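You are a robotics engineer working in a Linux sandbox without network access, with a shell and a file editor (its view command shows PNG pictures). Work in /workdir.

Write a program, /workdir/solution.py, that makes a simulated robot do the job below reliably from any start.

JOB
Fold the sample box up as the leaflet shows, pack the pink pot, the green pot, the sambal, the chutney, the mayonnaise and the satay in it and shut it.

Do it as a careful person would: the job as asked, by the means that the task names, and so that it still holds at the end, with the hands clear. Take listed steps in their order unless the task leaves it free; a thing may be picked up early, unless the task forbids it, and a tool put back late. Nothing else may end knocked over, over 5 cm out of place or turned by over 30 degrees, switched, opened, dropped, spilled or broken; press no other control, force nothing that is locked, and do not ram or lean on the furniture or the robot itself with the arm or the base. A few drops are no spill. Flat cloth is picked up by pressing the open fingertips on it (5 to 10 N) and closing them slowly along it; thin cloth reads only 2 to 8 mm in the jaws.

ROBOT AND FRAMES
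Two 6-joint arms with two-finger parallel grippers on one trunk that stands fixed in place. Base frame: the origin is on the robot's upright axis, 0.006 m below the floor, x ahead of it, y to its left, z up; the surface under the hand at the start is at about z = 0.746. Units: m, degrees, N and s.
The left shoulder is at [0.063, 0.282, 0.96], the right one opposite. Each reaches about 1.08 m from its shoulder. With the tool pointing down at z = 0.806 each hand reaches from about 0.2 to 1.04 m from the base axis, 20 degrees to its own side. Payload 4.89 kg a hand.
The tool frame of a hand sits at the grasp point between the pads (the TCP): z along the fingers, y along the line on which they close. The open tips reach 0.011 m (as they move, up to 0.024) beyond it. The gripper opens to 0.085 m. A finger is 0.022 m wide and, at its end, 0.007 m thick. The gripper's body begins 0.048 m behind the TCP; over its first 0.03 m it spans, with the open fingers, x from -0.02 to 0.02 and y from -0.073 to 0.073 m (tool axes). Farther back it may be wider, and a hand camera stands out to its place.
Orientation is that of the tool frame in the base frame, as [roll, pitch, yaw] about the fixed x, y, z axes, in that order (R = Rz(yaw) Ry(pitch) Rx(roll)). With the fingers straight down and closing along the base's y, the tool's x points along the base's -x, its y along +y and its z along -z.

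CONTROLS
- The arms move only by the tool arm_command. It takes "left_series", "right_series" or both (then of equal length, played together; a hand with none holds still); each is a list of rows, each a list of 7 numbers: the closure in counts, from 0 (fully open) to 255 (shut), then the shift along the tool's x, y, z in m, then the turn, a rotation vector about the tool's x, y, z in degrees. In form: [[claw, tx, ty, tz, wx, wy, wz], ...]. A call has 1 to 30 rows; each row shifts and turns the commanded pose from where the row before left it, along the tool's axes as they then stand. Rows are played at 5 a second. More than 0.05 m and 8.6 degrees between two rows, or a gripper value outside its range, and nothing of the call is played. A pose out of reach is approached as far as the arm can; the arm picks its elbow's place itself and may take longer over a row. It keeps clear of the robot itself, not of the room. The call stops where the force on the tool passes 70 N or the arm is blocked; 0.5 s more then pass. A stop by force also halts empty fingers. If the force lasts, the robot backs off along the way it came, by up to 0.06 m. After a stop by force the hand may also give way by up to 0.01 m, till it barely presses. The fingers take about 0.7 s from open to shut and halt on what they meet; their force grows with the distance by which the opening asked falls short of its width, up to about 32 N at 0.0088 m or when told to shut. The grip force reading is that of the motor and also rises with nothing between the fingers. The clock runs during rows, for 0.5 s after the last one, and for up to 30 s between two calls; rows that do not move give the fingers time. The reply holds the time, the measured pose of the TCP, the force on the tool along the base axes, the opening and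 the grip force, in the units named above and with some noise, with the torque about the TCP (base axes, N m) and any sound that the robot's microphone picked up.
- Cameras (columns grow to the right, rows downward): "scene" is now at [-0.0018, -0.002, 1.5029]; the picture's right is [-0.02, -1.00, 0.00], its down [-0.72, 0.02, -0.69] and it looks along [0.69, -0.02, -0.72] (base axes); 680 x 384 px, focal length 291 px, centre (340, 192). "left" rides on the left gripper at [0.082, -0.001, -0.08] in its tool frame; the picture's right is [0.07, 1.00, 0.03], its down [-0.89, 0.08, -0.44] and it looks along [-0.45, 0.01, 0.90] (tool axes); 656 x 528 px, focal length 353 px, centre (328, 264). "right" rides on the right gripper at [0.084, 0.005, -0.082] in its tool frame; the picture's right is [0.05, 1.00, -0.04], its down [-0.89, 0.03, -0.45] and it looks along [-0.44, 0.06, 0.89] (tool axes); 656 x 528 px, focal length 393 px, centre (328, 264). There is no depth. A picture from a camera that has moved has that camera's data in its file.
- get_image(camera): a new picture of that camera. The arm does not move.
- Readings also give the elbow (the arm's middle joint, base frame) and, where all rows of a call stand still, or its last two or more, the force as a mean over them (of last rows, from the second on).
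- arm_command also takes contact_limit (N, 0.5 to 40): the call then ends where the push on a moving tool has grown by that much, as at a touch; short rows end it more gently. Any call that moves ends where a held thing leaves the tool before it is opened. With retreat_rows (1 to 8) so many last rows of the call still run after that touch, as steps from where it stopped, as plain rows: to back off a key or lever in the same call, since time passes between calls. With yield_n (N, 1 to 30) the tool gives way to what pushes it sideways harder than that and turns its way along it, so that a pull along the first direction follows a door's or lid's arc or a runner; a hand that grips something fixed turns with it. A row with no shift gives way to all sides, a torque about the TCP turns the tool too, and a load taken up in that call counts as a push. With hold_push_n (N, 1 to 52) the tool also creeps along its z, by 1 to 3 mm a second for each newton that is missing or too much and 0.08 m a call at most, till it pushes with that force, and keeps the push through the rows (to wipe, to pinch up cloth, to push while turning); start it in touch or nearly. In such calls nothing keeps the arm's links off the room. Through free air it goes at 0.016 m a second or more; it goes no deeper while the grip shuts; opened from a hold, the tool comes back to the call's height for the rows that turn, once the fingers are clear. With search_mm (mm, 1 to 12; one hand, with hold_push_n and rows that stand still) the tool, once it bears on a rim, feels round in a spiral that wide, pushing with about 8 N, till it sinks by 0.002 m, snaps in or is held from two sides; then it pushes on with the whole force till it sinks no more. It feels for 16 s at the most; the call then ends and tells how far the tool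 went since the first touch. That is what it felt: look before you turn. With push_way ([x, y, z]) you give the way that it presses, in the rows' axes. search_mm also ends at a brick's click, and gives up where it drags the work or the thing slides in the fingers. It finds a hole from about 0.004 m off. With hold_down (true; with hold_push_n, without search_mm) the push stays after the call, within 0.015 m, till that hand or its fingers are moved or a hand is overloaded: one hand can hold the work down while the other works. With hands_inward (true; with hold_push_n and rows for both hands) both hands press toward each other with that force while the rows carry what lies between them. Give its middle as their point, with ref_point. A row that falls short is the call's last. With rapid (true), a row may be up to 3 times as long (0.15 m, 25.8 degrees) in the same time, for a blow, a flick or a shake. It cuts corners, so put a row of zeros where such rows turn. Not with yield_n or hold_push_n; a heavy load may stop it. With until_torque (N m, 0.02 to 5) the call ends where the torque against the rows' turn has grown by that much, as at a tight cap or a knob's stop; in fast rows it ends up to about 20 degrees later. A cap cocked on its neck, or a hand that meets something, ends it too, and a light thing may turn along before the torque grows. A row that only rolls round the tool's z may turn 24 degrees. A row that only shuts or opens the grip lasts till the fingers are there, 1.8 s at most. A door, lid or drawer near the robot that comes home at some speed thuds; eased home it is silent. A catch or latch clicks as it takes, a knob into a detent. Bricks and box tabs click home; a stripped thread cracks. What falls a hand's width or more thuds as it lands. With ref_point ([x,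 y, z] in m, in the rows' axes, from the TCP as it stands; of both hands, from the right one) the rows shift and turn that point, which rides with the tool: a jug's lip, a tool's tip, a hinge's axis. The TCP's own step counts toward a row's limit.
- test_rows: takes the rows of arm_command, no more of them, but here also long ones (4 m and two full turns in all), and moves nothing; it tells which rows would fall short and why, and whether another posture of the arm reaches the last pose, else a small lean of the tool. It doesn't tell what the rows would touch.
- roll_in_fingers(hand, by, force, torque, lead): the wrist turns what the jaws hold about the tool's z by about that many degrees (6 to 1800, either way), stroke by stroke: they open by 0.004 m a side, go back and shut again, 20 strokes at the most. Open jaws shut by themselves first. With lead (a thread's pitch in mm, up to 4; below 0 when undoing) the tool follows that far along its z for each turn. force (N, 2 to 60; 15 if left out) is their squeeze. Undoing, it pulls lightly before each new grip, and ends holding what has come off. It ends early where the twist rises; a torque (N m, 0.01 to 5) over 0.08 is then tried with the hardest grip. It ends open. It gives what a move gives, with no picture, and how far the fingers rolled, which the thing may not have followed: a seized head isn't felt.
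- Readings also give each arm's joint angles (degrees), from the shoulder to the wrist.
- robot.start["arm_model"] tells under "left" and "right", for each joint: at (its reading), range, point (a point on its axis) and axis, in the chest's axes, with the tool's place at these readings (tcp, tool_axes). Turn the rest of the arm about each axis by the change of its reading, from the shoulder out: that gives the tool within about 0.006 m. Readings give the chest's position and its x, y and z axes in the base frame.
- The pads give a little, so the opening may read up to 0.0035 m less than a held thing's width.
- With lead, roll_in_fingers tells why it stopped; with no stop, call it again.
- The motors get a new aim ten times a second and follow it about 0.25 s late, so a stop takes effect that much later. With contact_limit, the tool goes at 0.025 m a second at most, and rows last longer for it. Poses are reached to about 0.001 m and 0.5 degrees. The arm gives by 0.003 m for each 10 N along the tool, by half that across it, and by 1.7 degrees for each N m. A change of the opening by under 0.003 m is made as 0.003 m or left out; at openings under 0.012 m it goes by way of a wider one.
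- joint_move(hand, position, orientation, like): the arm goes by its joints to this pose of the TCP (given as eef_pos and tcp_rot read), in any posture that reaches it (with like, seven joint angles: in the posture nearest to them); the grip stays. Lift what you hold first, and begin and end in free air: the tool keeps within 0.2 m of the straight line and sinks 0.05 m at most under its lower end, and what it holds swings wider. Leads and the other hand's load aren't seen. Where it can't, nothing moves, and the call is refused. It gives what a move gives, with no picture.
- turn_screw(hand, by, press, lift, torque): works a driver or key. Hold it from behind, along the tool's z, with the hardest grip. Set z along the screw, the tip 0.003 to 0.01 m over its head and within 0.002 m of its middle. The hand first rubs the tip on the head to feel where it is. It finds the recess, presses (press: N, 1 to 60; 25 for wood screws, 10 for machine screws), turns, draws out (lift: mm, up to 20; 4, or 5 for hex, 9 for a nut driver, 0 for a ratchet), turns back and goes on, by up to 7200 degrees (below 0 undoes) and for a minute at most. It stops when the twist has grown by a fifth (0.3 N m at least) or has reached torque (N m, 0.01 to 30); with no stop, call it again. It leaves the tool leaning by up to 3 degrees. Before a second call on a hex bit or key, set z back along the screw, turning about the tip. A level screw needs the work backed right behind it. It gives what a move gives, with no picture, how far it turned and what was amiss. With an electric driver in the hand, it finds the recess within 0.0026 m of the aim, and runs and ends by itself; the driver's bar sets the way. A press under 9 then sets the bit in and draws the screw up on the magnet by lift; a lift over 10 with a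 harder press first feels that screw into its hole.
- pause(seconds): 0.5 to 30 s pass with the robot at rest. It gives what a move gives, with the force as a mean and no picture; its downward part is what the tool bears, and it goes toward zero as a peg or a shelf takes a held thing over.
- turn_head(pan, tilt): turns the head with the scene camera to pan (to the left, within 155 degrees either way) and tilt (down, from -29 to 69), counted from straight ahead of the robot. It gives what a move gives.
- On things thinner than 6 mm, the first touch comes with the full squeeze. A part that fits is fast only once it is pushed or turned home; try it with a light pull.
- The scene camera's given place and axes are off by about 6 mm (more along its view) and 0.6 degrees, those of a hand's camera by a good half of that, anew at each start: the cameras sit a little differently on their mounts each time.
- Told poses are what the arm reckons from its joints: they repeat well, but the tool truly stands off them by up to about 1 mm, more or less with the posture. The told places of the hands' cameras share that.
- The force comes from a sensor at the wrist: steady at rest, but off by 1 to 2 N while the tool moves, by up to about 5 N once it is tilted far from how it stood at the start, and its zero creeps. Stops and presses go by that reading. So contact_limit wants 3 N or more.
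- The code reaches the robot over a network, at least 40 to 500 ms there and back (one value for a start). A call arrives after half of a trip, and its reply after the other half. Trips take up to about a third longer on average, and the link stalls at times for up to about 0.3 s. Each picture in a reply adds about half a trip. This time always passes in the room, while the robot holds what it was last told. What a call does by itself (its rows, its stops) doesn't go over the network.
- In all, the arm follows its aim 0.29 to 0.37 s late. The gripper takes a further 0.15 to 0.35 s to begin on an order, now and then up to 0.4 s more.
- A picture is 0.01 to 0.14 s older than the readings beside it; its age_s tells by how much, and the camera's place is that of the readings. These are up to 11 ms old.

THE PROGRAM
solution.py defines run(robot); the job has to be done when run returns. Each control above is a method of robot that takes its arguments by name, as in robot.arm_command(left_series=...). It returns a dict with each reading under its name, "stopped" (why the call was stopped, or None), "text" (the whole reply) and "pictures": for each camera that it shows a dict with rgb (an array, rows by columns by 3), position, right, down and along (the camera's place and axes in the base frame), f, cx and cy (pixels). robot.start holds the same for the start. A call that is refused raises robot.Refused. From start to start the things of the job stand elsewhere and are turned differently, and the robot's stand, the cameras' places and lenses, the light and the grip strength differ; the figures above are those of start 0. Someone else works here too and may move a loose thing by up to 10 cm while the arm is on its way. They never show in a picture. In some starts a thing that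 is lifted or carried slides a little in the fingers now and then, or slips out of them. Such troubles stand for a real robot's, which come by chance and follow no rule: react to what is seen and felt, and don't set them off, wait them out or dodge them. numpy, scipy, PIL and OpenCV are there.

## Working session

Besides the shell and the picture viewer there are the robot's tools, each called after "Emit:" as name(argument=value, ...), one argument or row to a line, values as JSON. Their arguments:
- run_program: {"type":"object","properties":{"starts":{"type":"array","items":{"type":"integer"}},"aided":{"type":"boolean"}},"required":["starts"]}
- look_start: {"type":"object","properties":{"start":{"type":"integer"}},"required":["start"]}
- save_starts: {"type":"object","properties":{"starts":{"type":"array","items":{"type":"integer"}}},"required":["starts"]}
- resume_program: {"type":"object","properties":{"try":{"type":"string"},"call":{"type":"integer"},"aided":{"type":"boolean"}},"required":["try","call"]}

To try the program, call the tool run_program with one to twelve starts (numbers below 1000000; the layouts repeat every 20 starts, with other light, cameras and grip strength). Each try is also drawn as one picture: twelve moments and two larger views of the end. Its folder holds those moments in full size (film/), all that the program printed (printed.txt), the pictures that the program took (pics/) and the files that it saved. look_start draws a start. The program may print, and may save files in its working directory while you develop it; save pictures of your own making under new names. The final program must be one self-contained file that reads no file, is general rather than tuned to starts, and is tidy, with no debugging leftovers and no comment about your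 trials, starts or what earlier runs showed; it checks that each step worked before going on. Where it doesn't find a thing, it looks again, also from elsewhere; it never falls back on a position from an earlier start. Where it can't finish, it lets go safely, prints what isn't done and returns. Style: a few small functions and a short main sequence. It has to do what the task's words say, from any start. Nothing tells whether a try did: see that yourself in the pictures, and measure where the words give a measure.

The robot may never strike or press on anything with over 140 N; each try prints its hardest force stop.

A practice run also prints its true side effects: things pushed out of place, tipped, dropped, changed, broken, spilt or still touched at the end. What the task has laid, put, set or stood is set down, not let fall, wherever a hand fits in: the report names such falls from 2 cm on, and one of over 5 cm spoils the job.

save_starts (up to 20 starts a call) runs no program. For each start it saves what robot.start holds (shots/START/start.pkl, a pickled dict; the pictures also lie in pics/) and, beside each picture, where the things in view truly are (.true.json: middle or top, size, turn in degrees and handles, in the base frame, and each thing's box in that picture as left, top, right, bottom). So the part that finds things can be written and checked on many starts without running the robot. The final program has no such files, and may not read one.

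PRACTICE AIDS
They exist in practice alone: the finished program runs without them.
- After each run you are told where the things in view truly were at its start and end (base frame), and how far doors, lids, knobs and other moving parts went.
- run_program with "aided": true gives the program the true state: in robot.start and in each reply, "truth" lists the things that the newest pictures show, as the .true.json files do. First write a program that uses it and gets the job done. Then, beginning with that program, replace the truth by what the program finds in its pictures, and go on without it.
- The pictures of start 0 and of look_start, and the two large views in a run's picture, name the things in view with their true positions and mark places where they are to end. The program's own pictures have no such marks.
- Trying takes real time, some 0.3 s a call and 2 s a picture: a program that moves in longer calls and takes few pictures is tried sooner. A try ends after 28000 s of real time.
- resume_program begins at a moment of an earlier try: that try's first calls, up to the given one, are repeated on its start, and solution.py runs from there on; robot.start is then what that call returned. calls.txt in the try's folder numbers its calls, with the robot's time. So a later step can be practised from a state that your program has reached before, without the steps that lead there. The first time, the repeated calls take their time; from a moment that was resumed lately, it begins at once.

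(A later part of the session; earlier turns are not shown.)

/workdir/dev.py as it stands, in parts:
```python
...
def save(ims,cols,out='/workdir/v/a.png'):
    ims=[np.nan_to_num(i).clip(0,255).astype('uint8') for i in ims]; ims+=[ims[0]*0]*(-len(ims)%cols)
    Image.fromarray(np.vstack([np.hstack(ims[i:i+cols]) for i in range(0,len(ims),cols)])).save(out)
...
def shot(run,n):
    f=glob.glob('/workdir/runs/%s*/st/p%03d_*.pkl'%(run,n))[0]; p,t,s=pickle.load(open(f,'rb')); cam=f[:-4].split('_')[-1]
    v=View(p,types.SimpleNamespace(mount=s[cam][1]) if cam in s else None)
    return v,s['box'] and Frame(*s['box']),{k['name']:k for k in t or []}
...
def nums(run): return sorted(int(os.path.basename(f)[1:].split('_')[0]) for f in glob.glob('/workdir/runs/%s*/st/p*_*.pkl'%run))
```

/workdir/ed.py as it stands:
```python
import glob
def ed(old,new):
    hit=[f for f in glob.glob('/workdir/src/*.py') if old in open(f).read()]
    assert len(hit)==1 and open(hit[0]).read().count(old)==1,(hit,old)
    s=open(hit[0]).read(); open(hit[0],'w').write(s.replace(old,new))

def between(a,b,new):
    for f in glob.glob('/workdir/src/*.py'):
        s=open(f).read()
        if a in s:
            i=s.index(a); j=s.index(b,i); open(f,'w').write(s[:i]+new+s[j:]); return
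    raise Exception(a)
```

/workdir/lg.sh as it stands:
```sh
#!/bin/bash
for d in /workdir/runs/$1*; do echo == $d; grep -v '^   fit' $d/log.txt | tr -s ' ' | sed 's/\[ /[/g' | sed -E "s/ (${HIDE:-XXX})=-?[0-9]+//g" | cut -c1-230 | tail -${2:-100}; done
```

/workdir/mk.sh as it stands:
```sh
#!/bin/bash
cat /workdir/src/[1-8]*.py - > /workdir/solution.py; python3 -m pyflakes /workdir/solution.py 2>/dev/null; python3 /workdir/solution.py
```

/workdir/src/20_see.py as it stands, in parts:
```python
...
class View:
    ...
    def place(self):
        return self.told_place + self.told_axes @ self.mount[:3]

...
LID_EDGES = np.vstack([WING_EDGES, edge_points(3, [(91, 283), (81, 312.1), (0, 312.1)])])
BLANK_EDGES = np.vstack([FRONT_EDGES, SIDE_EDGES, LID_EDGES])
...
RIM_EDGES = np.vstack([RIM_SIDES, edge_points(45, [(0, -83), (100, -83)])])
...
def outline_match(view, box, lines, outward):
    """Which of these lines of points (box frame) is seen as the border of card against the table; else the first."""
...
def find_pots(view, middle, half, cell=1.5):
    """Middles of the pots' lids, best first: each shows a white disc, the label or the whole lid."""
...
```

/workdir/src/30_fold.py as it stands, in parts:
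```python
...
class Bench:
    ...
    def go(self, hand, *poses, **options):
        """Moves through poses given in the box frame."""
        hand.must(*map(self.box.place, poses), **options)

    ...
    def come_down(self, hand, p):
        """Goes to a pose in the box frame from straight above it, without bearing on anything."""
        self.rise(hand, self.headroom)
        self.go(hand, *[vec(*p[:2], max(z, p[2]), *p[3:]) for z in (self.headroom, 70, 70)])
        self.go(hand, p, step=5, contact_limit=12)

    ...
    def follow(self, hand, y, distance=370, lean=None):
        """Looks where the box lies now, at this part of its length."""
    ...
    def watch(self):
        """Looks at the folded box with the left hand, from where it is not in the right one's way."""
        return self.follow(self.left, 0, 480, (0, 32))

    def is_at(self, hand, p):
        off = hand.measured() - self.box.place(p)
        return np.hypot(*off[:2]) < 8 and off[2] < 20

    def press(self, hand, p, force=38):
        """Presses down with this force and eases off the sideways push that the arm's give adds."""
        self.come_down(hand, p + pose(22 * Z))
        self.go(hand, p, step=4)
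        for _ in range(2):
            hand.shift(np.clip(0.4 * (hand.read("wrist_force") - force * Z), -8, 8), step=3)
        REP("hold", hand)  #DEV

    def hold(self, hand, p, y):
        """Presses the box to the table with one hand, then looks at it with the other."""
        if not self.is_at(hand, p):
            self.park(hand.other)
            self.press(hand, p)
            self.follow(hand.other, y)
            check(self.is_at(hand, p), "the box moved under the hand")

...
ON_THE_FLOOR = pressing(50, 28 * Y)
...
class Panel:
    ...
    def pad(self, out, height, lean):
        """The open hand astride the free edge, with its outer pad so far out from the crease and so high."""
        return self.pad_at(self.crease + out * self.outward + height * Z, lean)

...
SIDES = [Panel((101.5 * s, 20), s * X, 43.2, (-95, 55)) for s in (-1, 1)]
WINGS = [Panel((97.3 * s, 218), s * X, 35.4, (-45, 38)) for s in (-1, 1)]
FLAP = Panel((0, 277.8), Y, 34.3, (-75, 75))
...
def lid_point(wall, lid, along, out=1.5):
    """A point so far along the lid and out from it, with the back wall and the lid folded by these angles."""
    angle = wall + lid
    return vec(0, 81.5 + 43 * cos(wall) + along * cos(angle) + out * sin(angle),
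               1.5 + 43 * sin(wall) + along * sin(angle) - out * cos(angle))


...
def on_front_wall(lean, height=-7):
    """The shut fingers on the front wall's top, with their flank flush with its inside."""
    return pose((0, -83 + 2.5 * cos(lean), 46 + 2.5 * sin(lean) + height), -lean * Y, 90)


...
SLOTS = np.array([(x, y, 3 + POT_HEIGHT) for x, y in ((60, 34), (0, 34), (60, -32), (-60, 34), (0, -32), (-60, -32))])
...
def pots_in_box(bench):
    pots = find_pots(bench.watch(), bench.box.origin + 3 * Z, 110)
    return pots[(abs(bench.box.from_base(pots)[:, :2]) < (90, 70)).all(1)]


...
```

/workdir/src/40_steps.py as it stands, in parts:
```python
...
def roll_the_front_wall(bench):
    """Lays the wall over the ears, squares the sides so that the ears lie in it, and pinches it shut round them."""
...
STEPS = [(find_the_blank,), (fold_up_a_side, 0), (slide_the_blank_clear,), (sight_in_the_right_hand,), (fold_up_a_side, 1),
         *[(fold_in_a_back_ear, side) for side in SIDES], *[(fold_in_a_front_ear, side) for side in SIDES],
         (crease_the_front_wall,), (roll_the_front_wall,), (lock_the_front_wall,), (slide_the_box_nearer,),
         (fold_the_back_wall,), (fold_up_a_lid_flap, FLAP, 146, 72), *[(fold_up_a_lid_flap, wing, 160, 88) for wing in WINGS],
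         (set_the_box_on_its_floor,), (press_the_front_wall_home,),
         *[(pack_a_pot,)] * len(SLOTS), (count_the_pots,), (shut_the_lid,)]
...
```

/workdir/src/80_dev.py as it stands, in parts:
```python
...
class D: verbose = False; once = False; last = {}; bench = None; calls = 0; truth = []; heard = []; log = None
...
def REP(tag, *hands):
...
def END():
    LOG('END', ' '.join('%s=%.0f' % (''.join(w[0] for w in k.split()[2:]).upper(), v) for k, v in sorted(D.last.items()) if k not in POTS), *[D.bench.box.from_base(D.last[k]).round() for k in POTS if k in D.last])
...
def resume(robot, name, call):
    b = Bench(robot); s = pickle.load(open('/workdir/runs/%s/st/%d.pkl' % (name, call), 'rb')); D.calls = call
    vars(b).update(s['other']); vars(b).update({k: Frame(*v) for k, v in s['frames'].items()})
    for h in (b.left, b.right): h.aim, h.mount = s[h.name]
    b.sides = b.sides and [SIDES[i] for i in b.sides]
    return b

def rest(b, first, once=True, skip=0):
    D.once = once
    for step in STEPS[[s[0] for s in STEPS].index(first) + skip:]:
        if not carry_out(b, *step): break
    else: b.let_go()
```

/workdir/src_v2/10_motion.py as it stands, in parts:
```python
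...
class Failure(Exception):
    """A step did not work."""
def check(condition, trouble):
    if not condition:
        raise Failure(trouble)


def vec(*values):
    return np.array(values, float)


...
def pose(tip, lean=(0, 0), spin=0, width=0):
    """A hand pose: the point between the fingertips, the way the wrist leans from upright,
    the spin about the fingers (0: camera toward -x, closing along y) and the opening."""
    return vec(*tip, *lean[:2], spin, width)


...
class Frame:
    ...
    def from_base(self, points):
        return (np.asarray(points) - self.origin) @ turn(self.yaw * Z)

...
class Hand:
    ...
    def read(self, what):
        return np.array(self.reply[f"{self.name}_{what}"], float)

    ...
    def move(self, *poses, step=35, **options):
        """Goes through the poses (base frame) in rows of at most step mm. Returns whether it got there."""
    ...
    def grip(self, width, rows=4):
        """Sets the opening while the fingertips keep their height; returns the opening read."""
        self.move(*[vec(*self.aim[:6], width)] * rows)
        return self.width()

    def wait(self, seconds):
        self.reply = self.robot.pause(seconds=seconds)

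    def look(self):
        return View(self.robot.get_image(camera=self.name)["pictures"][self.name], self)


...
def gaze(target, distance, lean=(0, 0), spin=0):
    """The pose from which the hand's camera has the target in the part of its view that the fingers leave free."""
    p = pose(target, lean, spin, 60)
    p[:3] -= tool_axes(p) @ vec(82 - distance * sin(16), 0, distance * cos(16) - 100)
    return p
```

```bash
cd /workdir && cat /tmp/exp.py; ./lg.sh 048 30 | cut -c1-150; ./lg.sh 049 30 | cut -c1-150; for s in 7 8; do ./lg.sh 050_start$s 11 | cut -c1-150; done; python3 - <<'E'
from ed import ed, between
between("    for width in np.arange(51, 36, -3.2):","def set_in_box",'''    close_lightly(bench)
    return grasp[0]


def close_lightly(bench):
    """Closes on a pot till it is just felt. Each step starts from wider, since the jaws make no small ones."""
    hand = bench.right
    for width in np.arange(max(bench.pot_widths, default=51) + 3, 36, -0.7):
        hand.move(*[vec(*hand.aim[:6], opening) for opening in [width + 4] * 4 + [width] * 5])
        if hand.read("grip_force") > 3:
            REP(" grip %d %.1f" % (width, hand.read("grip_force")), hand)  #DEV
            hand.loaded = True
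            bench.pot_widths.append(width)
            return
    raise Failure("the fingers missed a pot")


''')
ed("""        self.edges, self.headroom, self.head_error, self.packed = BLANK_EDGES, 110, np.zeros(3), 0
""","""        self.edges, self.headroom, self.head_error = BLANK_EDGES, 110, np.zeros(3)
        self.packed, self.pot_widths = 0, []
""")
between("def roll_the_front_wall","def slide_the_box_nearer",'''def roll_the_front_wall(bench):
    """Lays the wall over the ears, pinches it shut round them and presses both of its tabs into the floor."""
    bench.hold(bench.left, ON_THE_FLOOR, 60)
    bench.come_down(bench.right, pose((0, -170, 40)))
    path = (-135, 45), (-115, 58), (-95, 63), (-80, 68), (-65, 64), (-55, 56), (-50, 49)
    bench.go(bench.right, *[pose((0, y, z)) for y, z in path], step=6)
    REP("roof", bench.right)  #DEV
    square_the_sides(bench)
    bench.follow(bench.left, 170, lean=(8, 15))
    bench.press(bench.left, ON_THE_FLOOR)
    pinch_front_wall(bench)
    for x in (0, -55, 55):
        seat_front_wall(bench, x)
        if bench.right.clicks >= 2:
            bench.edges = np.vstack([RIM_EDGES, LID_EDGES])
            return
    raise Failure("the front wall's tabs did not click home")


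''')
ed("def seat_front_wall(bench, x=0):",'''def square_the_sides(bench):
    """Pulls the sides upright, which slides their ears into the front wall."""
    for panel in SIDES:
        astride = pose(106 * panel.outward + (0, 25, 18), 25 * Y, -90, 45)
        upright = pose(101 * panel.outward + (0, 25, 18), 25 * Y - 2 * panel.outward, -90)
        bench.come_down(bench.left, astride)
        bench.go(bench.left, *[upright] * 10)
        REP("ratchet", bench.left)  #DEV
        bench.go(bench.left, *[astride] * 4)


def pinch_front_wall(bench):
    """Draws the inner wall down with one pad. Rocking the pinch frees its tabs from the floor, then sinks them."""
    def rock(lean, height, rows):
        hand.move(*[bench.box.place(pose((0, -79, height), lean * Y))] * rows, step=4)
        REP("rock %d" % lean, hand)  #DEV
        return hand.width()

    hand = bench.right
    for outer, inner, z in ((-65, -50, 49), (-85, -50, 49), (-105, -50, 49), (-105, -50, 36), (-86, -51, 32),
                            (-85, -54, 18), (-84, -57, 14), (-84, -64, 16), (-83, -68, 21), (-83, -73, 23)):
        hand.move(*[bench.box.place(pose((0, (outer + inner) / 2, z), width=inner - outer))] * 3, step=4)
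    for lean in (0, -6) * 6:
        thickness = rock(lean, 23, 15)
        if thickness < 9.9:
            break
    for lean in (0, 4, 8, 0):
        rock(lean, 16, 6)
    hand.grip(56)
    check(4 < thickness < 12, "the front wall is not rolled over the ears")


def seat_front_wall(bench, x=0):''')
ed("(roll_the_front_wall,), (lock_the_front_wall,), ","(roll_the_front_wall,), ")
E
```

```text
def W(tag,*h):
    t={k['name']:k.get('now') for k in D.truth}
    REP(tag+' %s'%[t.get('sample box '+n) for n in ('back wall','lid','lid flap','left lid wing','right lid wing')],*h)
def lid_angle(b):
    b.go(b.left, gaze((0, 0, 45), 330, (-25, 0))); b.left.look(); W('seen')
    for i in range(4): b.left.wait(15); W('later')
    return 90
def run(robot):
    STEPS[:]=[(fold_up_a_lid_flap, FLAP, FO, 50), *[(fold_up_a_lid_flap, wing, WO, 60) for wing in WINGS],(set_the_box_on_its_floor,),(press_the_front_wall_home,),(shut_the_lid,)]
    b=resume(robot,"045_start0",209); rest(b,fold_up_a_lid_flap)
== /workdir/runs/048_start0
230 seen at 78 e[0 16 0] TILT39 LF=76
230 == fold_up_a_lid_flap e[0 16 0] TILT39
234 pushed l[-102 217 3] w58.8 F[-15 0 12] e[0 16 0] TILT39
235 lifted l[-88 217 38] w58.8 F[-17 1 15] e[0 16 0] TILT39 LLW=53
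238 over 160 l[-47 217 15] w56.0 F[-1 -3 5] e[0 16 0] TILT39 LLW=158
242 seen at 96 e[0 17 0] TILT39 LLW=94
242 == fold_up_a_lid_flap e[0 17 0] TILT39
246 pushed l[103 217 4] w58.0 F[15 -2 3] e[0 17 0] TILT39
247 lifted l[87 217 39] w57.5 F[11 -2 7] e[0 17 0] TILT39 RLW=57
250 over 160 l[47 217 15] w56.0 F[1 1 4] e[0 17 0] TILT39 RLW=158
254 seen at 96 e[0 17 0] TILT39 RLW=94
254 == fold_up_a_lid_flap e[0 17 0] TILT39
263 lift l[0 214 150] w2.8 F[0 2 -1] e[1 0 1] BW=45 LS=89 LF=80
265 == set_the_box_on_its_floor e[1 0 1] LF=77
270 seat r[0 -75 45] w0.0 F[-9 -5 37] e[0 1 0] FW=91 IW=87 LFE=91 RFE=91 WT=92
273 == press_the_front_wall_home e[0 1 0]
281 hold r[0 -80 46] w0.0 F[0 0 15] e[-1 1 0] FW=89 LFE=90 RFE=90
286 up l[0 92 143] w0.0 F[1 0 0] e[0 0 0] L=5
287 lid 69 l[0 -5 80] w0.0 F[-1 4 11] e[0 0 0] L=68 LF=75
289 horn r[0 -80 46] w0.0 F[-3 -5 17] e[0 0 0] FW=91 L=70 LF=99
291 lid 81 l[-1 -12 61] w0.0 F[-1 5 13] e[0 0 0] BW=91 L=83 LF=105
294 lid down l[0 -14 47] w0.0 F[-7 2 33] e[1 -1 0] FW=89 L=92 LF=88
298 seat r[0 -74 45] w0.0 F[-10 -5 39] e[1 -2 0] FW=91 IW=85 WT=94
306 seen [None, 92.4, 86.9, 94.2, None] e[1 -2 0] LF=87
307 later [None, 92.4, 86.9, 94.2, None] e[1 -2 0]
308 later [None, 92.4, 86.9, 94.2, None] e[1 -2 0]
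309 later [None, 92.4, 86.9, 94.2, None] e[1 -2 0]
310 later [None, 92.4, 86.9, 94.2, None] e[1 -2 0]
310 lid seen at 90 e[1 -2 0]
310 == shut_the_lid e[1 -2 0]
== /workdir/runs/049_start0
216 hold r[0 183 7] w0.0 F[-2 -1 38] e[0 19 0] TILT39 BW=39 LBE=90 RBE=89 RS=89
222 pushed l[1 281 3] w58.4 F[0 18 5] e[0 17 0] TILT39
223 lifted l[1 267 39] w58.0 F[-4 14 12] e[0 16 0] TILT39 LF=57
226 over 140 l[1 233 24] w56.0 F[0 8 9] e[0 16 0] TILT39 LF=131
230 seen at 79 e[0 16 0] TILT39 LF=77
230 == fold_up_a_lid_flap e[0 16 0] TILT39
234 pushed l[-102 218 3] w58.4 F[-15 0 11] e[0 16 0] TILT39
235 lifted l[-89 218 38] w58.4 F[-17 1 14] e[0 17 0] TILT39 LLW=53
238 over 140 l[-51 217 22] w56.0 F[-3 0 4] e[0 17 0] TILT39 LLW=137
242 seen at 83 e[0 18 0] TILT39 LLW=81
242 == fold_up_a_lid_flap e[0 18 0] TILT39
246 pushed l[102 217 4] w58.4 F[19 1 0] e[0 18 0] TILT39
247 lifted l[87 217 40] w57.5 F[12 1 8] e[0 18 0] TILT39 RLW=59
250 over 140 l[53 217 24] w56.0 F[2 1 5] e[0 18 0] TILT39 RLW=131
254 seen at 80 e[0 18 0] TILT39 RLW=77
254 == fold_up_a_lid_flap e[0 18 0] TILT39
263 lift l[-1 214 151] w2.8 F[0 1 -1] e[0 1 0] BW=45 LS=89 LF=80
265 == set_the_box_on_its_floor e[0 1 0] LF=78
270 seat r[0 -75 45] w0.0 F[-9 -3 36] e[1 0 -1] FW=91 IW=87 LFE=91 WT=92
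273 == press_the_front_wall_home e[1 0 -1]
281 hold r[0 -80 46] w0.0 F[0 0 15] e[0 0 0] FW=89 LFE=90
286 up l[0 92 144] w0.0 F[0 0 1] e[1 0 -1] BW=87 L=5
288 FAIL shut_the_lid: the left hand did not get there: stopped in row 16 (left hand): the force on the tool changed by as much as was asked; the comm
== /workdir/runs/050_start7
405 == count_the_pots e[-1 2 0]
413 hold r[0 -81 45] w0.0 F[1 1 14] e[-1 2 0]
418 up l[0 93 144] w0.0 F[-1 2 0] e[-1 2 0] L=5
419 lid 69 l[0 -3 85] w0.0 F[-1 2 1] e[-1 2 0] L=65
421 horn r[-1 -80 45] w0.0 F[-3 -3 15] e[-1 2 0] LF=96
423 lid 81 l[0 -9 63] w0.0 F[-3 11 16] e[-1 2 0] BW=90 L=82 LF=99
426 lid down l[0 -14 47] w0.0 F[-7 1 27] e[-1 2 0] L=92 LF=88
430 seat r[0 -75 45] w0.0 F[-6 -5 33] e[0 2 0]
438 lid seen at 89 e[0 2 0] LBE=90
438 == shut_the_lid e[0 2 0]
END BW=90 FW=90 IW=88 LBE=90 LFE=90 LLW=93 LS=89 L=92 LF=88 RBE=88 RFE=90 RLW=92 RS=89 WT=90 [60.0, -31.0, 18.0] [-59.0, -30.0, 18.0] [-0.0, -30.0, 18
== /workdir/runs/050_start8
412 == count_the_pots e[1 0 0]
420 hold r[0 -82 44] w0.0 F[0 -1 14] e[0 1 -1]
425 up l[-1 93 144] w0.0 F[0 0 0] e[1 0 0] L=5
426 lid 69 l[0 -3 85] w0.0 F[0 1 1] e[1 0 0] L=64
428 horn r[2 -82 45] w0.0 F[0 -6 13] e[1 0 0] FW=91 LF=94
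430 lid 81 l[0 -10 60] w0.0 F[-1 5 8] e[1 0 0] BW=90 L=83 LF=97
433 lid down l[0 -13 47] w0.0 F[-6 1 25] e[1 0 0] FW=89 L=92 LF=88
437 seat r[0 -74 44] w0.0 F[-6 -3 31] e[1 0 0] FW=91
445 lid seen at 89 e[2 0 0] FW=89 LBE=89
445 == shut_the_lid e[2 0 0]
END BW=90 FW=89 IW=88 LBE=89 LFE=90 LLW=94 LS=88 L=92 LF=88 RBE=90 RFE=90 RLW=94 RS=90 WT=91 [-61.0, 35.0, 18.0] [60.0, 34.0, 18.0] [1.0, -31.0, 18.0]
```

```bash
cd /workdir && cat > /tmp/exp.py <<'E'
def W(tag,*h):
    t={k['name']:k.get('now') for k in D.truth}
    REP(tag+' %s'%[t.get('sample box '+n) for n in ('back wall','lid','lid flap','left lid wing','right lid wing')],*h)
def lid_angle(b):
    b.go(b.left, gaze((0, 0, 45), 330, (-25, 0))); b.left.look(); W('seen')
    b.watch(); W('watch')
    for i in range(2): b.left.wait(30); W('later')
    return 90
def run(robot):
    STEPS[:]=[(fold_up_a_lid_flap, FLAP, FO, 40), *[(fold_up_a_lid_flap, wing, WO, 60) for wing in WINGS],(set_the_box_on_its_floor,),(press_the_front_wall_home,),(shut_the_lid,)]
    b=resume(robot,*AT); rest(b,fold_up_a_lid_flap)
E
(cat /tmp/exp.py; echo 'FO,WO,AT=120,160,("050_start4",218)') | ./mk.sh
```

```text
(no output)
```

Emit:
resume_program(
  try="050_start4",
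  call=218,
  aided=true,
)

```text
start 4: the program ran to its end; ended at 844 s after 93 calls; force stops 0; side effects: none; picture: runs/056_start4/film.png
truly, at the start (base frame, m): sample box middle [0.602, 0.163, 0.751], turned 19.0 degrees; pink pot middle [0.63, -0.042, 0.765], turned 127.0 degrees; sample box inside top [0.601, 0.164, 0.753], turned 19.0 degrees; green pot middle [0.729, -0.132, 0.765], turned 140.0 degrees; sambal middle [0.62, -0.158, 0.765], turned 112.0 degrees; chutney middle [0.753, -0.066, 0.765], turned -78.0 degrees; mayonnaise middle [0.447, -0.023, 0.765], turned 29.0 degrees; satay middle [0.821, -0.192, 0.765], turned -104.0 degrees; peg cap middle [0.763, -0.382, 0.758], turned 101.0 degrees; top rail middle [0.647, -0.295, 0.756], turned -6.0 degrees; peg cap middle [0.719, -0.441, 0.758], turned 93.0 degrees; top rail middle [0.633, -0.227, 0.756], turned -8.0 degrees; sample box left side middle [0.485, 0.122, 0.751], turned to 0.0 degrees (shut 90.0, open 0.0); sample box left back ear middle [0.452, 0.219, 0.751], turned to 0.0 degrees (shut 90.0, open 0.0); sample box back wall middle [0.568, 0.26, 0.751], turned to -0.0 degrees (shut 90.0, open 0.0); rack frame middle [0.576, -0.486, 0.778], turned -87.0 degrees
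truly, at the end (base frame, m): sample box middle [0.579, 0.129, 0.751], turned 4.0 degrees; pink pot middle [0.63, -0.042, 0.765], turned 127.0 degrees; green pot middle [0.729, -0.132, 0.765], turned 140.0 degrees; sambal middle [0.62, -0.158, 0.765], turned 112.0 degrees; chutney middle [0.753, -0.066, 0.765], turned -78.0 degrees; mayonnaise middle [0.447, -0.023, 0.765], turned 29.0 degrees; satay middle [0.821, -0.192, 0.765], turned -104.0 degrees; rack frame middle [0.576, -0.486, 0.778], turned -87.0 degrees; sample box back wall middle [0.573, 0.211, 0.773], turned to 87.2 degrees (shut 90.0, open 0.0); top rail middle [0.647, -0.295, 0.756], turned -6.0 degrees; sample box left lid wing middle [0.483, 0.126, 0.776], turned to 93.7 degrees (shut 90.0, open 0.0); top rail middle [0.633, -0.227, 0.756], turned -8.0 degrees; sample box lid middle [0.579, 0.136, 0.792], turned to 94.3 degrees (shut 90.0, open 0.0); sample box left side middle [0.478, 0.121, 0.773], turned to 89.5 degrees (shut 90.0, open 0.0); peg cap middle [0.719, -0.441, 0.758], turned 93.0 degrees
truly, parts that move: sample box left side turns from 90 (shut) to 0 (open) degrees: 0 at the start, 0 to 137.7 on the way, 89.5 at the end; sample box left back ear turns from 90 (shut) to 0 (open) degrees: 0 at the start, -7 to 155.2 on the way, 89.3 at the end; sample box back wall turns from 90 (shut) to 0 (open) degrees: -0 at the start, -0.1 to 90.9 on the way, 87.2 at the end; sample box lid flap turns from 90 (shut) to 0 (open) degrees: 0 at the start, 0 to 114.9 on the way, 85.2 at the end; sample box left lid wing turns from 90 (shut) to 0 (open) degrees: 0 at the start, 0 to 157.8 on the way, 93.7 at the end; sample box lid turns from 90 (shut) to 0 (open) degrees: 0 at the start, -0.2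 to 94.3 on the way, 94.3 at the end; sample box right lid wing turns from 90 (shut) to 0 (open) degrees: 0 at the start, 0 to 158.3 on the way, 94 at the end; sample box right side turns from 90 (shut) to 0 (open) degrees: 0 at the start, 0 to 139.6 on the way, 89.1 at the end
```

```bash
cd /workdir && ./lg.sh 056 | cut -c1-170
```

```text
== /workdir/runs/056_start4
222 pushed l[1 284 3] w57.2 F[-4 21 5] e[2 18 0] TILT39 BW=39 LBE=89 LS=89 RBE=88
223 lifted l[1 268 39] w56.8 F[-3 13 14] e[2 17 0] TILT39 LF=58
226 over 120 l[0 240 27] w56.0 F[0 3 2] e[2 17 0] TILT39 LF=115
230 seen at 69 e[1 18 0] TILT39 LF=67
230 == fold_up_a_lid_flap e[1 18 0] TILT39
234 pushed l[-102 217 3] w56.0 F[-16 0 17] e[1 18 0] TILT39
235 lifted l[-89 218 36] w55.6 F[-17 2 11] e[2 18 0] TILT39 LLW=50
238 over 160 l[-46 217 14] w54.9 F[-2 -1 4] e[2 19 0] TILT39 LLW=158
242 seen at 96 e[2 19 0] TILT39 LLW=94
242 == fold_up_a_lid_flap e[2 19 0] TILT39
246 pushed l[105 217 3] w55.6 F[17 -2 2] e[2 19 0] TILT39
247 lifted l[89 218 39] w55.3 F[9 -1 8] e[1 19 0] TILT39 RLW=57
250 over 160 l[48 217 15] w54.9 F[0 0 5] e[1 19 0] TILT39 RLW=158
254 seen at 95 e[1 18 0] TILT39 RLW=94
254 == fold_up_a_lid_flap e[1 18 0] TILT39
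263 lift l[1 214 151] w2.9 F[1 -1 -1] e[4 0 0] BW=45 LF=79
265 == set_the_box_on_its_floor e[3 0 0] LF=67
270 seat r[-1 -76 44] w0.0 F[-9 -6 34] e[1 2 0] FW=91 IW=90 LFE=91 RFE=91 RS=89 WT=89
273 == press_the_front_wall_home e[1 3 0]
281 hold r[-1 -81 43] w0.0 F[0 1 15] e[3 2 0] FW=89 LFE=90 RFE=90
286 up l[1 92 143] w0.0 F[-2 0 0] e[0 2 0] L=5
287 lid 69 l[1 -3 84] w0.0 F[-1 1 2] e[0 2 0] L=66
289 horn r[0 -81 45] w0.0 F[-2 -5 14] e[2 2 1] LF=94
291 lid 81 l[1 -11 58] w0.0 F[-2 2 6] e[2 2 1] BW=90 L=85
294 lid down l[1 -14 47] w0.0 F[-8 0 31] e[2 1 0] L=93 LF=87
298 seat r[-1 -76 44] w0.0 F[-11 -6 35] e[3 1 0] BW=89 FW=91 IW=87 WT=92
306 seen [None, 94.3, 85.2, 93.7, None] e[2 1 0] LF=85
308 watch [87.2, 94.3, None, 93.7, 94.0] e[4 2 -1] BW=87
309 later [87.2, 94.3, None, 93.7, 94.0] e[4 2 -1]
310 later [87.2, 94.3, None, 93.7, 94.0] e[4 2 -1]
310 lid seen at 90 e[4 2 -1]
310 == shut_the_lid e[4 2 -1]
```

```bash
cd /workdir && (cat /tmp/exp.py; echo 'FO,WO,AT=102,160,("050_start4",218)') | ./mk.sh
```

```text
(no output)
```

Emit:
resume_program(
  try="050_start4",
  call=218,
  aided=true,
)

```text
start 4: the program ran to its end; ended at 843 s after 93 calls; force stops 0; side effects: none; picture: runs/057_start4/film.png
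truly, at the start (base frame, m): sample box middle [0.602, 0.163, 0.751], turned 19.0 degrees; pink pot middle [0.63, -0.042, 0.765], turned 127.0 degrees; sample box inside top [0.601, 0.164, 0.753], turned 19.0 degrees; green pot middle [0.729, -0.132, 0.765], turned 140.0 degrees; sambal middle [0.62, -0.158, 0.765], turned 112.0 degrees; chutney middle [0.753, -0.066, 0.765], turned -78.0 degrees; mayonnaise middle [0.447, -0.023, 0.765], turned 29.0 degrees; satay middle [0.821, -0.192, 0.765], turned -104.0 degrees; peg cap middle [0.763, -0.382, 0.758], turned 101.0 degrees; top rail middle [0.647, -0.295, 0.756], turned -6.0 degrees; peg cap middle [0.719, -0.441, 0.758], turned 93.0 degrees; top rail middle [0.633, -0.227, 0.756], turned -8.0 degrees; sample box left side middle [0.485, 0.122, 0.751], turned to 0.0 degrees (shut 90.0, open 0.0); sample box left back ear middle [0.452, 0.219, 0.751], turned to 0.0 degrees (shut 90.0, open 0.0); sample box back wall middle [0.568, 0.26, 0.751], turned to -0.0 degrees (shut 90.0, open 0.0); rack frame middle [0.576, -0.486, 0.778], turned -87.0 degrees
truly, at the end (base frame, m): sample box middle [0.581, 0.126, 0.751], turned 5.0 degrees; pink pot middle [0.63, -0.042, 0.765], turned 127.0 degrees; sample box inside top [0.581, 0.127, 0.753], turned 5.0 degrees; green pot middle [0.729, -0.132, 0.765], turned 140.0 degrees; sambal middle [0.62, -0.158, 0.765], turned 112.0 degrees; chutney middle [0.753, -0.066, 0.765], turned -78.0 degrees; mayonnaise middle [0.447, -0.023, 0.765], turned 29.0 degrees; satay middle [0.821, -0.192, 0.765], turned -104.0 degrees; rack frame middle [0.576, -0.486, 0.778], turned -87.0 degrees; sample box back wall middle [0.574, 0.208, 0.773], turned to 87.2 degrees (shut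 90.0, open 0.0); top rail middle [0.647, -0.295, 0.756], turned -6.0 degrees; top rail middle [0.633, -0.227, 0.756], turned -8.0 degrees; sample box left lid wing middle [0.485, 0.122, 0.775], turned to 93.6 degrees (shut 90.0, open 0.0); peg cap middle [0.719, -0.441, 0.758], turned 93.0 degrees; sample box left side middle [0.479, 0.117, 0.773], turned to 89.6 degrees (shut 90.0, open 0.0); sample box lid middle [0.58, 0.133, 0.791], turned to 95.2 degrees (shut 90.0, open 0.0)
truly, parts that move: sample box left side turns from 90 (shut) to 0 (open) degrees: 0 at the start, 0 to 89.6 on the way, 89.6 at the end; sample box left back ear turns from 90 (shut) to 0 (open) degrees: 0 at the start, 0 to 89.3 on the way, 89.3 at the end; sample box back wall turns from 90 (shut) to 0 (open) degrees: -0 at the start, -0 to 89.3 on the way, 87.2 at the end; sample box lid turns from 90 (shut) to 0 (open) degrees: 0 at the start, 0 to 95.3 on the way, 95.2 at the end; sample box left lid wing turns from 90 (shut) to 0 (open) degrees: 0.1 at the start, 0.1 to 157.9 on the way, 93.6 at the end; sample box right lid wing turns from 90 (shut) to 0 (open) degrees: 0.1 at the start, 0 to 157.3 on the way, 93.2 at the end; sample box lid flap turns from 90 (shut) to 0 (open) degrees: 0 at the start, 0 to 97.9 on the way, 84.1 at the end; sample box front wall turns from 90 (shut) to 0 (open) degrees: 89.3 at the start, 89.3 to 90.7 on the way, 89.3 at the end
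```

```bash
cd /workdir && ./lg.sh 057 | cut -c1-170 | grep -vE 'pushed|lifted|=='
```

```text
226 over 102 l[0 247 29] w56.0 F[0 2 0] e[2 17 0] TILT39 LF=98
230 seen at 58 e[2 17 0] TILT39 LF=57 RBE=88 RS=89
238 over 160 l[-46 218 15] w54.9 F[-2 -2 4] e[3 17 0] TILT39 LLW=158
242 seen at 96 e[2 18 0] TILT39 LLW=94
250 over 160 l[48 217 15] w54.9 F[0 0 4] e[1 19 0] TILT39 RLW=157
254 seen at 95 e[1 18 0] TILT39 RLW=93
263 lift l[0 214 150] w2.9 F[1 -1 0] e[3 -1 0] BW=43 LF=80
270 seat r[0 -75 44] w0.0 F[-9 -4 34] e[1 3 -1] FW=91 IW=91 LFE=91 WT=88
281 hold r[-1 -81 43] w0.0 F[3 2 13] e[3 2 -1] FW=89 LFE=90
286 up l[0 93 142] w0.0 F[-2 0 0] e[0 2 -1] L=5
287 lid 69 l[0 -3 83] w0.0 F[-1 0 2] e[0 2 -1] L=67
289 horn r[-1 -81 45] w0.0 F[-2 -6 12] e[2 3 0] L=65 LF=92
291 lid 81 l[1 -12 56] w0.0 F[-2 -1 3] e[2 3 0] BW=89 FW=91 L=88
294 lid down l[1 -13 47] w0.0 F[-9 0 31] e[2 3 0] BW=87 FW=89 L=95 LF=84
298 seat r[-1 -75 44] w0.0 F[-10 -6 34] e[2 3 0] FW=91 IW=89 WT=90
306 seen [None, 95.2, 84.1, 93.6, None] e[2 3 0] FW=89
308 watch [87.2, 95.2, None, 93.6, 93.2] e[0 2 0]
309 later [87.2, 95.2, None, 93.6, 93.2] e[0 2 0]
310 later [87.2, 95.2, None, 93.6, 93.2] e[0 2 0]
310 lid seen at 90 e[0 2 0]
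```

```bash
cd /workdir && python3 - <<'E'
from ed import ed, between
ed("(fold_up_a_lid_flap, FLAP, 146, 72)","(fold_up_a_lid_flap, FLAP, 116, 54)")
ed("        if angle > 55:\n","        if angle > 45:\n")
ed("""    check(angle >= 88, "the lid does not stay shut")""","""    check(angle >= 88 and not len(pots_in_box(bench)), "the lid does not stay shut")""")
E
./mk.sh <<'E'
def run(robot):
    b=resume(robot,"050_start4",442); rest(b,shut_the_lid); END()
E
```

```text
(no output)
```

Emit:
resume_program(
  try="050_start4",
  call=442,
  aided=true,
)

```text
start 4: the program ran to its end; ended at 1027 s after 17 calls; force stops 0; side effects: pot chutney broken; sample box front is still touched; sample box roll is still touched; picture: runs/058_start4/film.png
truly, at the start (base frame, m): sample box middle [0.602, 0.163, 0.751], turned 19.0 degrees; pink pot middle [0.63, -0.042, 0.765], turned 127.0 degrees; sample box inside top [0.601, 0.164, 0.753], turned 19.0 degrees; green pot middle [0.729, -0.132, 0.765], turned 140.0 degrees; sambal middle [0.62, -0.158, 0.765], turned 112.0 degrees; chutney middle [0.753, -0.066, 0.765], turned -78.0 degrees; mayonnaise middle [0.447, -0.023, 0.765], turned 29.0 degrees; satay middle [0.821, -0.192, 0.765], turned -104.0 degrees; peg cap middle [0.763, -0.382, 0.758], turned 101.0 degrees; top rail middle [0.647, -0.295, 0.756], turned -6.0 degrees; peg cap middle [0.719, -0.441, 0.758], turned 93.0 degrees; top rail middle [0.633, -0.227, 0.756], turned -8.0 degrees; sample box left side middle [0.485, 0.122, 0.751], turned to 0.0 degrees (shut 90.0, open 0.0); sample box left back ear middle [0.452, 0.219, 0.751], turned to 0.0 degrees (shut 90.0, open 0.0); sample box back wall middle [0.568, 0.26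, 0.751], turned to -0.0 degrees (shut 90.0, open 0.0); rack frame middle [0.576, -0.486, 0.778], turned -87.0 degrees
truly, at the end (base frame, m): sample box middle [0.579, 0.131, 0.751], turned 4.0 degrees; pink pot middle [0.518, 0.16, 0.768], turned 132.0 degrees; sample box inside top [0.578, 0.133, 0.753], turned 4.0 degrees; green pot middle [0.643, 0.102, 0.768], turned 145.0 degrees; sambal middle [0.583, 0.097, 0.768], turned 117.0 degrees; chutney middle [0.578, 0.164, 0.768], turned -74.0 degrees; mayonnaise middle [0.523, 0.094, 0.768], turned 34.0 degrees; satay middle [0.637, 0.169, 0.768], turned -99.0 degrees; sample box wall top middle [0.585, 0.053, 0.794], turned to 90.9 degrees (shut 90.0, open 0.0); sample box front wall middle [0.585, 0.05, 0.773], turned to 89.8 degrees (shut 90.0, open 0.0); sample box inner wall middle [0.584, 0.057, 0.773], turned to 88.1 degrees (shut 90.0, open 0.0); sample box left side middle [0.477, 0.123, 0.773], turned to 89.3 degrees (shut 90.0, open 0.0); sample box right side middle [0.68, 0.139, 0.773], turned to 89.4 degrees (shut 90.0, open 0.0); sample box lid flap middle [0.576, 0.171, 0.926], turned to 81.9 degrees (shut 90.0, open 0.0); sample box lid middle [0.572, 0.213, 0.858], turned to 56.8 degrees (shut 90.0, open 0.0); sample box left lid wing middle [0.477, 0.189, 0.855], turned to 92.2 degrees (shut 90.0, open 0.0)
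truly, parts that move: sample box left side turns from 90 (shut) to 0 (open) degrees: 0 at the start, 0 to 89.4 on the way, 89.3 at the end; sample box left back ear turns from 90 (shut) to 0 (open) degrees: 0 at the start, 0 to 88.9 on the way, 88.3 at the end; sample box back wall turns from 90 (shut) to 0 (open) degrees: -0 at the start, -0 to 90.6 on the way, 52.6 at the end; sample box wall top turns from 90 (shut) to 0 (open) degrees: 89.2 at the start, 89.2 to 91 on the way, 90.9 at the end; sample box front wall turns from 90 (shut) to 0 (open) degrees: 89.3 at the start, 89.3 to 90.6 on the way, 89.8 at the end; sample box right side turns from 90 (shut) to 0 (open) degrees: 89.1 at the start, 89.1 to 89.4 on the way, 89.4 at the end; sample box lid flap turns from 90 (shut) to 0 (open) degrees: 79.5 at the start, 79.5 to 95.9 on the way, 81.9 at the end; sample box left lid wing turns from 90 (shut) to 0 (open) degrees: 92.4 at the start, 92.2 to 92.4 on the way, 92.2 at the end
shut the lid: the box is lost from sight
```

```bash
cd /workdir && ./lg.sh 058 | cut -c1-200
```

```text
== /workdir/runs/058_start4
451 hold r[1 -79 44] w0.0 F[-2 -1 15] e[3 1 0] FW=90 IW=88 LLW=92 LS=89 L=57 LF=82 RS=89 WT=91
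459 FAIL shut_the_lid: the box is lost from sight l[-89 261 420] w60.1 F[-2 -2 0] r[1 -79 44] w0.0 F[-2 -1 16] e[3 1 0]
END FW=90 IW=88 LLW=92 LS=89 L=57 LF=82 RS=89 WT=91 [-56.0, 35.0, 18.0] [64.0, -33.0, 18.0] [4.0, -33.0, 18.0] [4.0, 34.0, 18.0] [-56.0, -31.0, 18.0] [64.0, 35.0, 18.0]
```

```bash
cd /workdir && python3 - <<'E'
from dev import *
print(nums('058'),nums('056')[-6:],nums('050_start4')[-8:])
ims=[]
for r,n in (('050_start4',419),('058',453),('056',308),('050_start4',442),('056',306),('058',nums('058')[0])):
    ims.append(cv2.resize(shot(r,n)[0].rgb,None,fx=.7,fy=.7,interpolation=cv2.INTER_AREA))
save(ims,3)
E
```

```text
[446, 453, 455, 457, 459] [283, 289, 291, 294, 306, 308] [407, 409, 412, 419, 425, 427, 430, 442]
```

View /workdir/v/a.png

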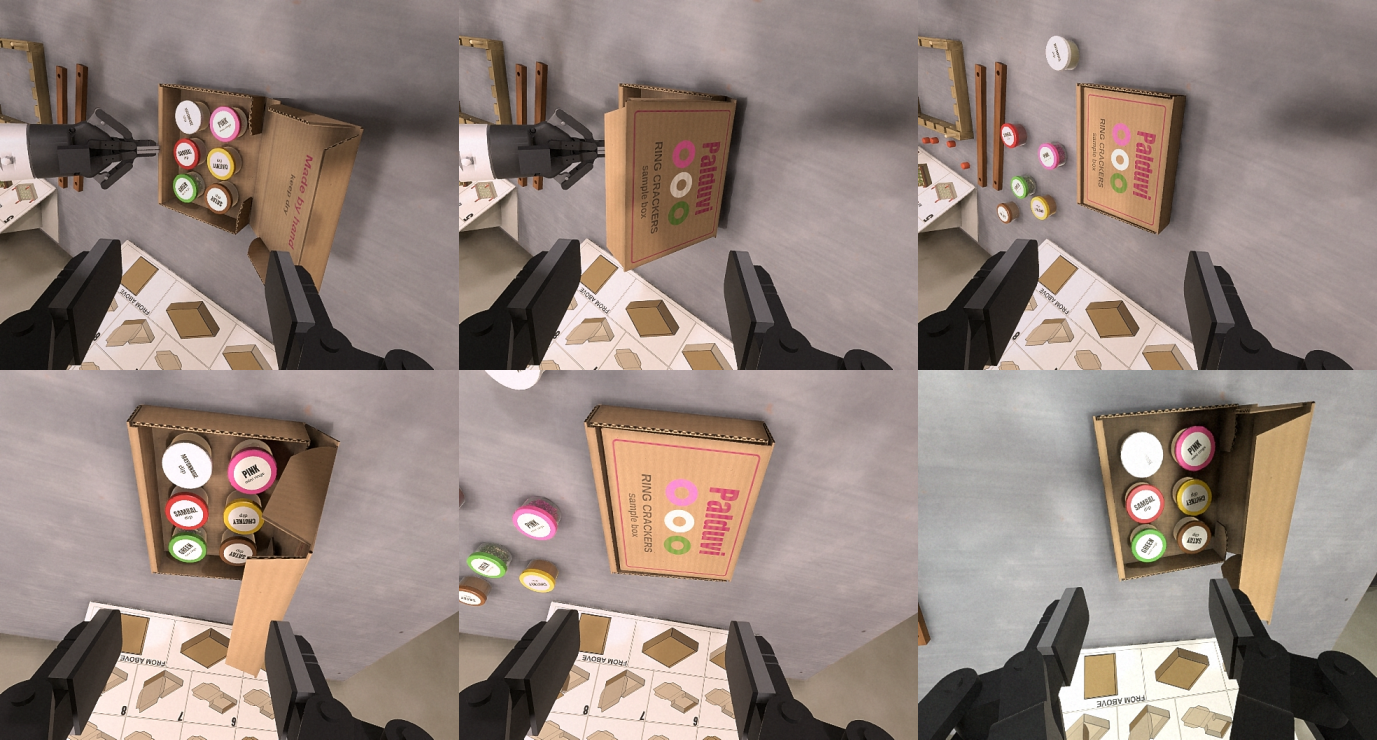

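```bash
cd /workdir && python3 - <<'E'
from ed import ed, between
between("def lid_angle(bench):","def shut_the_lid",'''def lid_is_shut(bench):
    """Seen from the side, no pot shows and the lid's far edge does not stand above the rim."""
    bench.go(bench.left, gaze((0, 0, 45), 330, (-25, 0)))
    view = bench.left.look()
    pots = bench.box.from_base(find_pots(view, bench.box.origin + 3 * Z, 110))
    lines = [[lid_point(90, angle, along) + 99 * X for along in range(70, 150, 3)] for angle in range(60, 93)]
    REP("lid seen at %d, %d pots" % (60 + outline_match(view, bench.box, lines, X), len(pots)))  #DEV
    return cdist(pots, SLOTS).min(initial=99) > 15 and 60 + outline_match(view, bench.box, lines, X) >= 87


''')
between("    angle = lid_angle(bench)\n","\n\nSTEPS",'''    check(lid_is_shut(bench), "the lid does not stay shut")
''')
ed("""    bench.watch()
    check(bench.is_at(right, on_front_wall(30))""","""    bench.follow(left, 0, 400, (0, 0))
    check(bench.is_at(right, on_front_wall(30))""")
E
./mk.sh <<'E'
def run(robot):
    b=resume(robot,"050_start4",442); rest(b,shut_the_lid); END()
E
```

```text
(no output)
```

Emit:
resume_program(
  try="050_start4",
  call=442,
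  aided=true,
)

```text
start 4: the program ran to its end; ended at 1083 s after 34 calls; force stops 0; side effects: pot chutney broken; picture: runs/059_start4/film.png
truly, at the start (base frame, m): sample box middle [0.602, 0.163, 0.751], turned 19.0 degrees; pink pot middle [0.63, -0.042, 0.765], turned 127.0 degrees; sample box inside top [0.601, 0.164, 0.753], turned 19.0 degrees; green pot middle [0.729, -0.132, 0.765], turned 140.0 degrees; sambal middle [0.62, -0.158, 0.765], turned 112.0 degrees; chutney middle [0.753, -0.066, 0.765], turned -78.0 degrees; mayonnaise middle [0.447, -0.023, 0.765], turned 29.0 degrees; satay middle [0.821, -0.192, 0.765], turned -104.0 degrees; peg cap middle [0.763, -0.382, 0.758], turned 101.0 degrees; top rail middle [0.647, -0.295, 0.756], turned -6.0 degrees; peg cap middle [0.719, -0.441, 0.758], turned 93.0 degrees; top rail middle [0.633, -0.227, 0.756], turned -8.0 degrees; sample box left side middle [0.485, 0.122, 0.751], turned to 0.0 degrees (shut 90.0, open 0.0); sample box left back ear middle [0.452, 0.219, 0.751], turned to 0.0 degrees (shut 90.0, open 0.0); sample box back wall middle [0.568, 0.26, 0.751], turned to -0.0 degrees (shut 90.0, open 0.0); rack frame middle [0.576, -0.486, 0.778], turned -87.0 degrees
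truly, at the end (base frame, m): sample box middle [0.581, 0.131, 0.751], turned 4.0 degrees; pink pot middle [0.52, 0.161, 0.768], turned 131.0 degrees; sample box inside top [0.581, 0.133, 0.753], turned 4.0 degrees; green pot middle [0.645, 0.101, 0.768], turned 145.0 degrees; sambal middle [0.584, 0.097, 0.768], turned 116.0 degrees; chutney middle [0.58, 0.164, 0.768], turned -75.0 degrees; mayonnaise middle [0.525, 0.094, 0.768], turned 33.0 degrees; satay middle [0.639, 0.168, 0.768], turned -100.0 degrees; sample box lid flap middle [0.578, 0.168, 0.925], turned to 81.9 degrees (shut 90.0, open 0.0); sample box left lid wing middle [0.479, 0.189, 0.854], turned to 88.2 degrees (shut 90.0, open 0.0); sample box lid middle [0.575, 0.212, 0.857], turned to 58.2 degrees (shut 90.0, open 0.0); sample box left side middle [0.479, 0.124, 0.773], turned to 89.6 degrees (shut 90.0, open 0.0); sample box left back ear middle [0.498, 0.205, 0.773], turned to 88.0 degrees (shut 90.0, open 0.0); sample box wall top middle [0.586, 0.053, 0.794], turned to 93.0 degrees (shut 90.0, open 0.0); sample box inner wall middle [0.586, 0.057, 0.773], turned to 86.0 degrees (shut 90.0, open 0.0); sample box front wall middle [0.586, 0.049, 0.773], turned to 89.3 degrees (shut 90.0, open 0.0)
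truly, parts that move: sample box left side turns from 90 (shut) to 0 (open) degrees: 0 at the start, 0 to 89.6 on the way, 89.6 at the end; sample box left back ear turns from 90 (shut) to 0 (open) degrees: 0 at the start, 0 to 88.3 on the way, 88 at the end; sample box back wall turns from 90 (shut) to 0 (open) degrees: -0 at the start, -0 to 88.3 on the way, 74.8 at the end; sample box lid flap turns from 90 (shut) to 0 (open) degrees: 81.9 at the start, 81.9 to 94.9 on the way, 81.9 at the end; sample box left lid wing turns from 90 (shut) to 0 (open) degrees: 92.2 at the start, 88.2 to 92.2 on the way, 88.2 at the end; sample box lid turns from 90 (shut) to 0 (open) degrees: 56.8 at the start, 56.7 to 94.8 on the way, 58.2 at the end; sample box wall top turns from 90 (shut) to 0 (open) degrees: 91 at the start, 90.9 to 93 on the way, 93 at the end; sample box inner wall turns from 90 (shut) to 0 (open) degrees: 88.1 at the start, 86 to 88.1 on the way, 86 at the end
shut the lid: the lid does not stay shut
```

```bash
cd /workdir && ./lg.sh 059 | cut -c1-200
```

```text
== /workdir/runs/059_start4
451 hold r[1 -80 44] w0.0 F[0 -1 15] e[3 1 0] FW=89 IW=88 LLW=92 LS=89 L=57 LF=82 RS=89 WT=91
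456 up l[1 92 144] w0.0 F[-2 -1 1] e[2 1 0] LFE=90 RLW=93
457 lid 69 l[1 -4 85] w0.0 F[-2 -1 1] gre[64. -35. 18.] t0 pin[-56. 34. 18.] t0 sam[3. -35. 18.] t0 e[3 0 0] LLW=88 L=73 RLW=88 sat[63. 32. 18.] t0
459 horn r[1 -80 44] w0.0 F[-1 -4 15] chu[5. 34. 18.] t0 may[-55. -31. 18.] t0 e[3 1 0] BW=84 LF=90
461 lid 81 l[0 -12 58] w0.0 F[-2 0 5] e[3 1 0] BW=87 L=89 LF=95
464 lid down l[0 -14 47] w0.0 F[-7 -2 27] pin[-56. 36. 18.] t0 sam[4. -33. 18.] t0 e[3 1 0] BW=88 L=94 LF=86
468 seat r[1 -74 44] w0.0 F[-8 -4 33] e[4 1 0] IW=86 WT=93
476 lid seen at 89, 5 pots e[4 1 0] LBE=88 L=58 LF=82
476 FAIL shut_the_lid: the lid does not stay shut l[-99 -1 238] w60.5 F[1 -3 -1] r[-189 -536 297] w0.0 F[-2 -1 1] e[4 1 0]
END BW=88 FW=89 IW=86 LBE=88 LFE=90 LLW=88 LS=89 L=58 LF=82 RLW=88 RS=89 WT=93 [-56.0, 36.0, 18.0] [64.0, -35.0, 18.0] [4.0, -33.0, 18.0] [5.0, 34.0, 18.0] [-55.0, -31.0, 18.0] [63.0, 32.0, 18.0]
```

```bash
cd /workdir && ./mk.sh </dev/null; cp -r src src_v3
```

```text
(no output)
```

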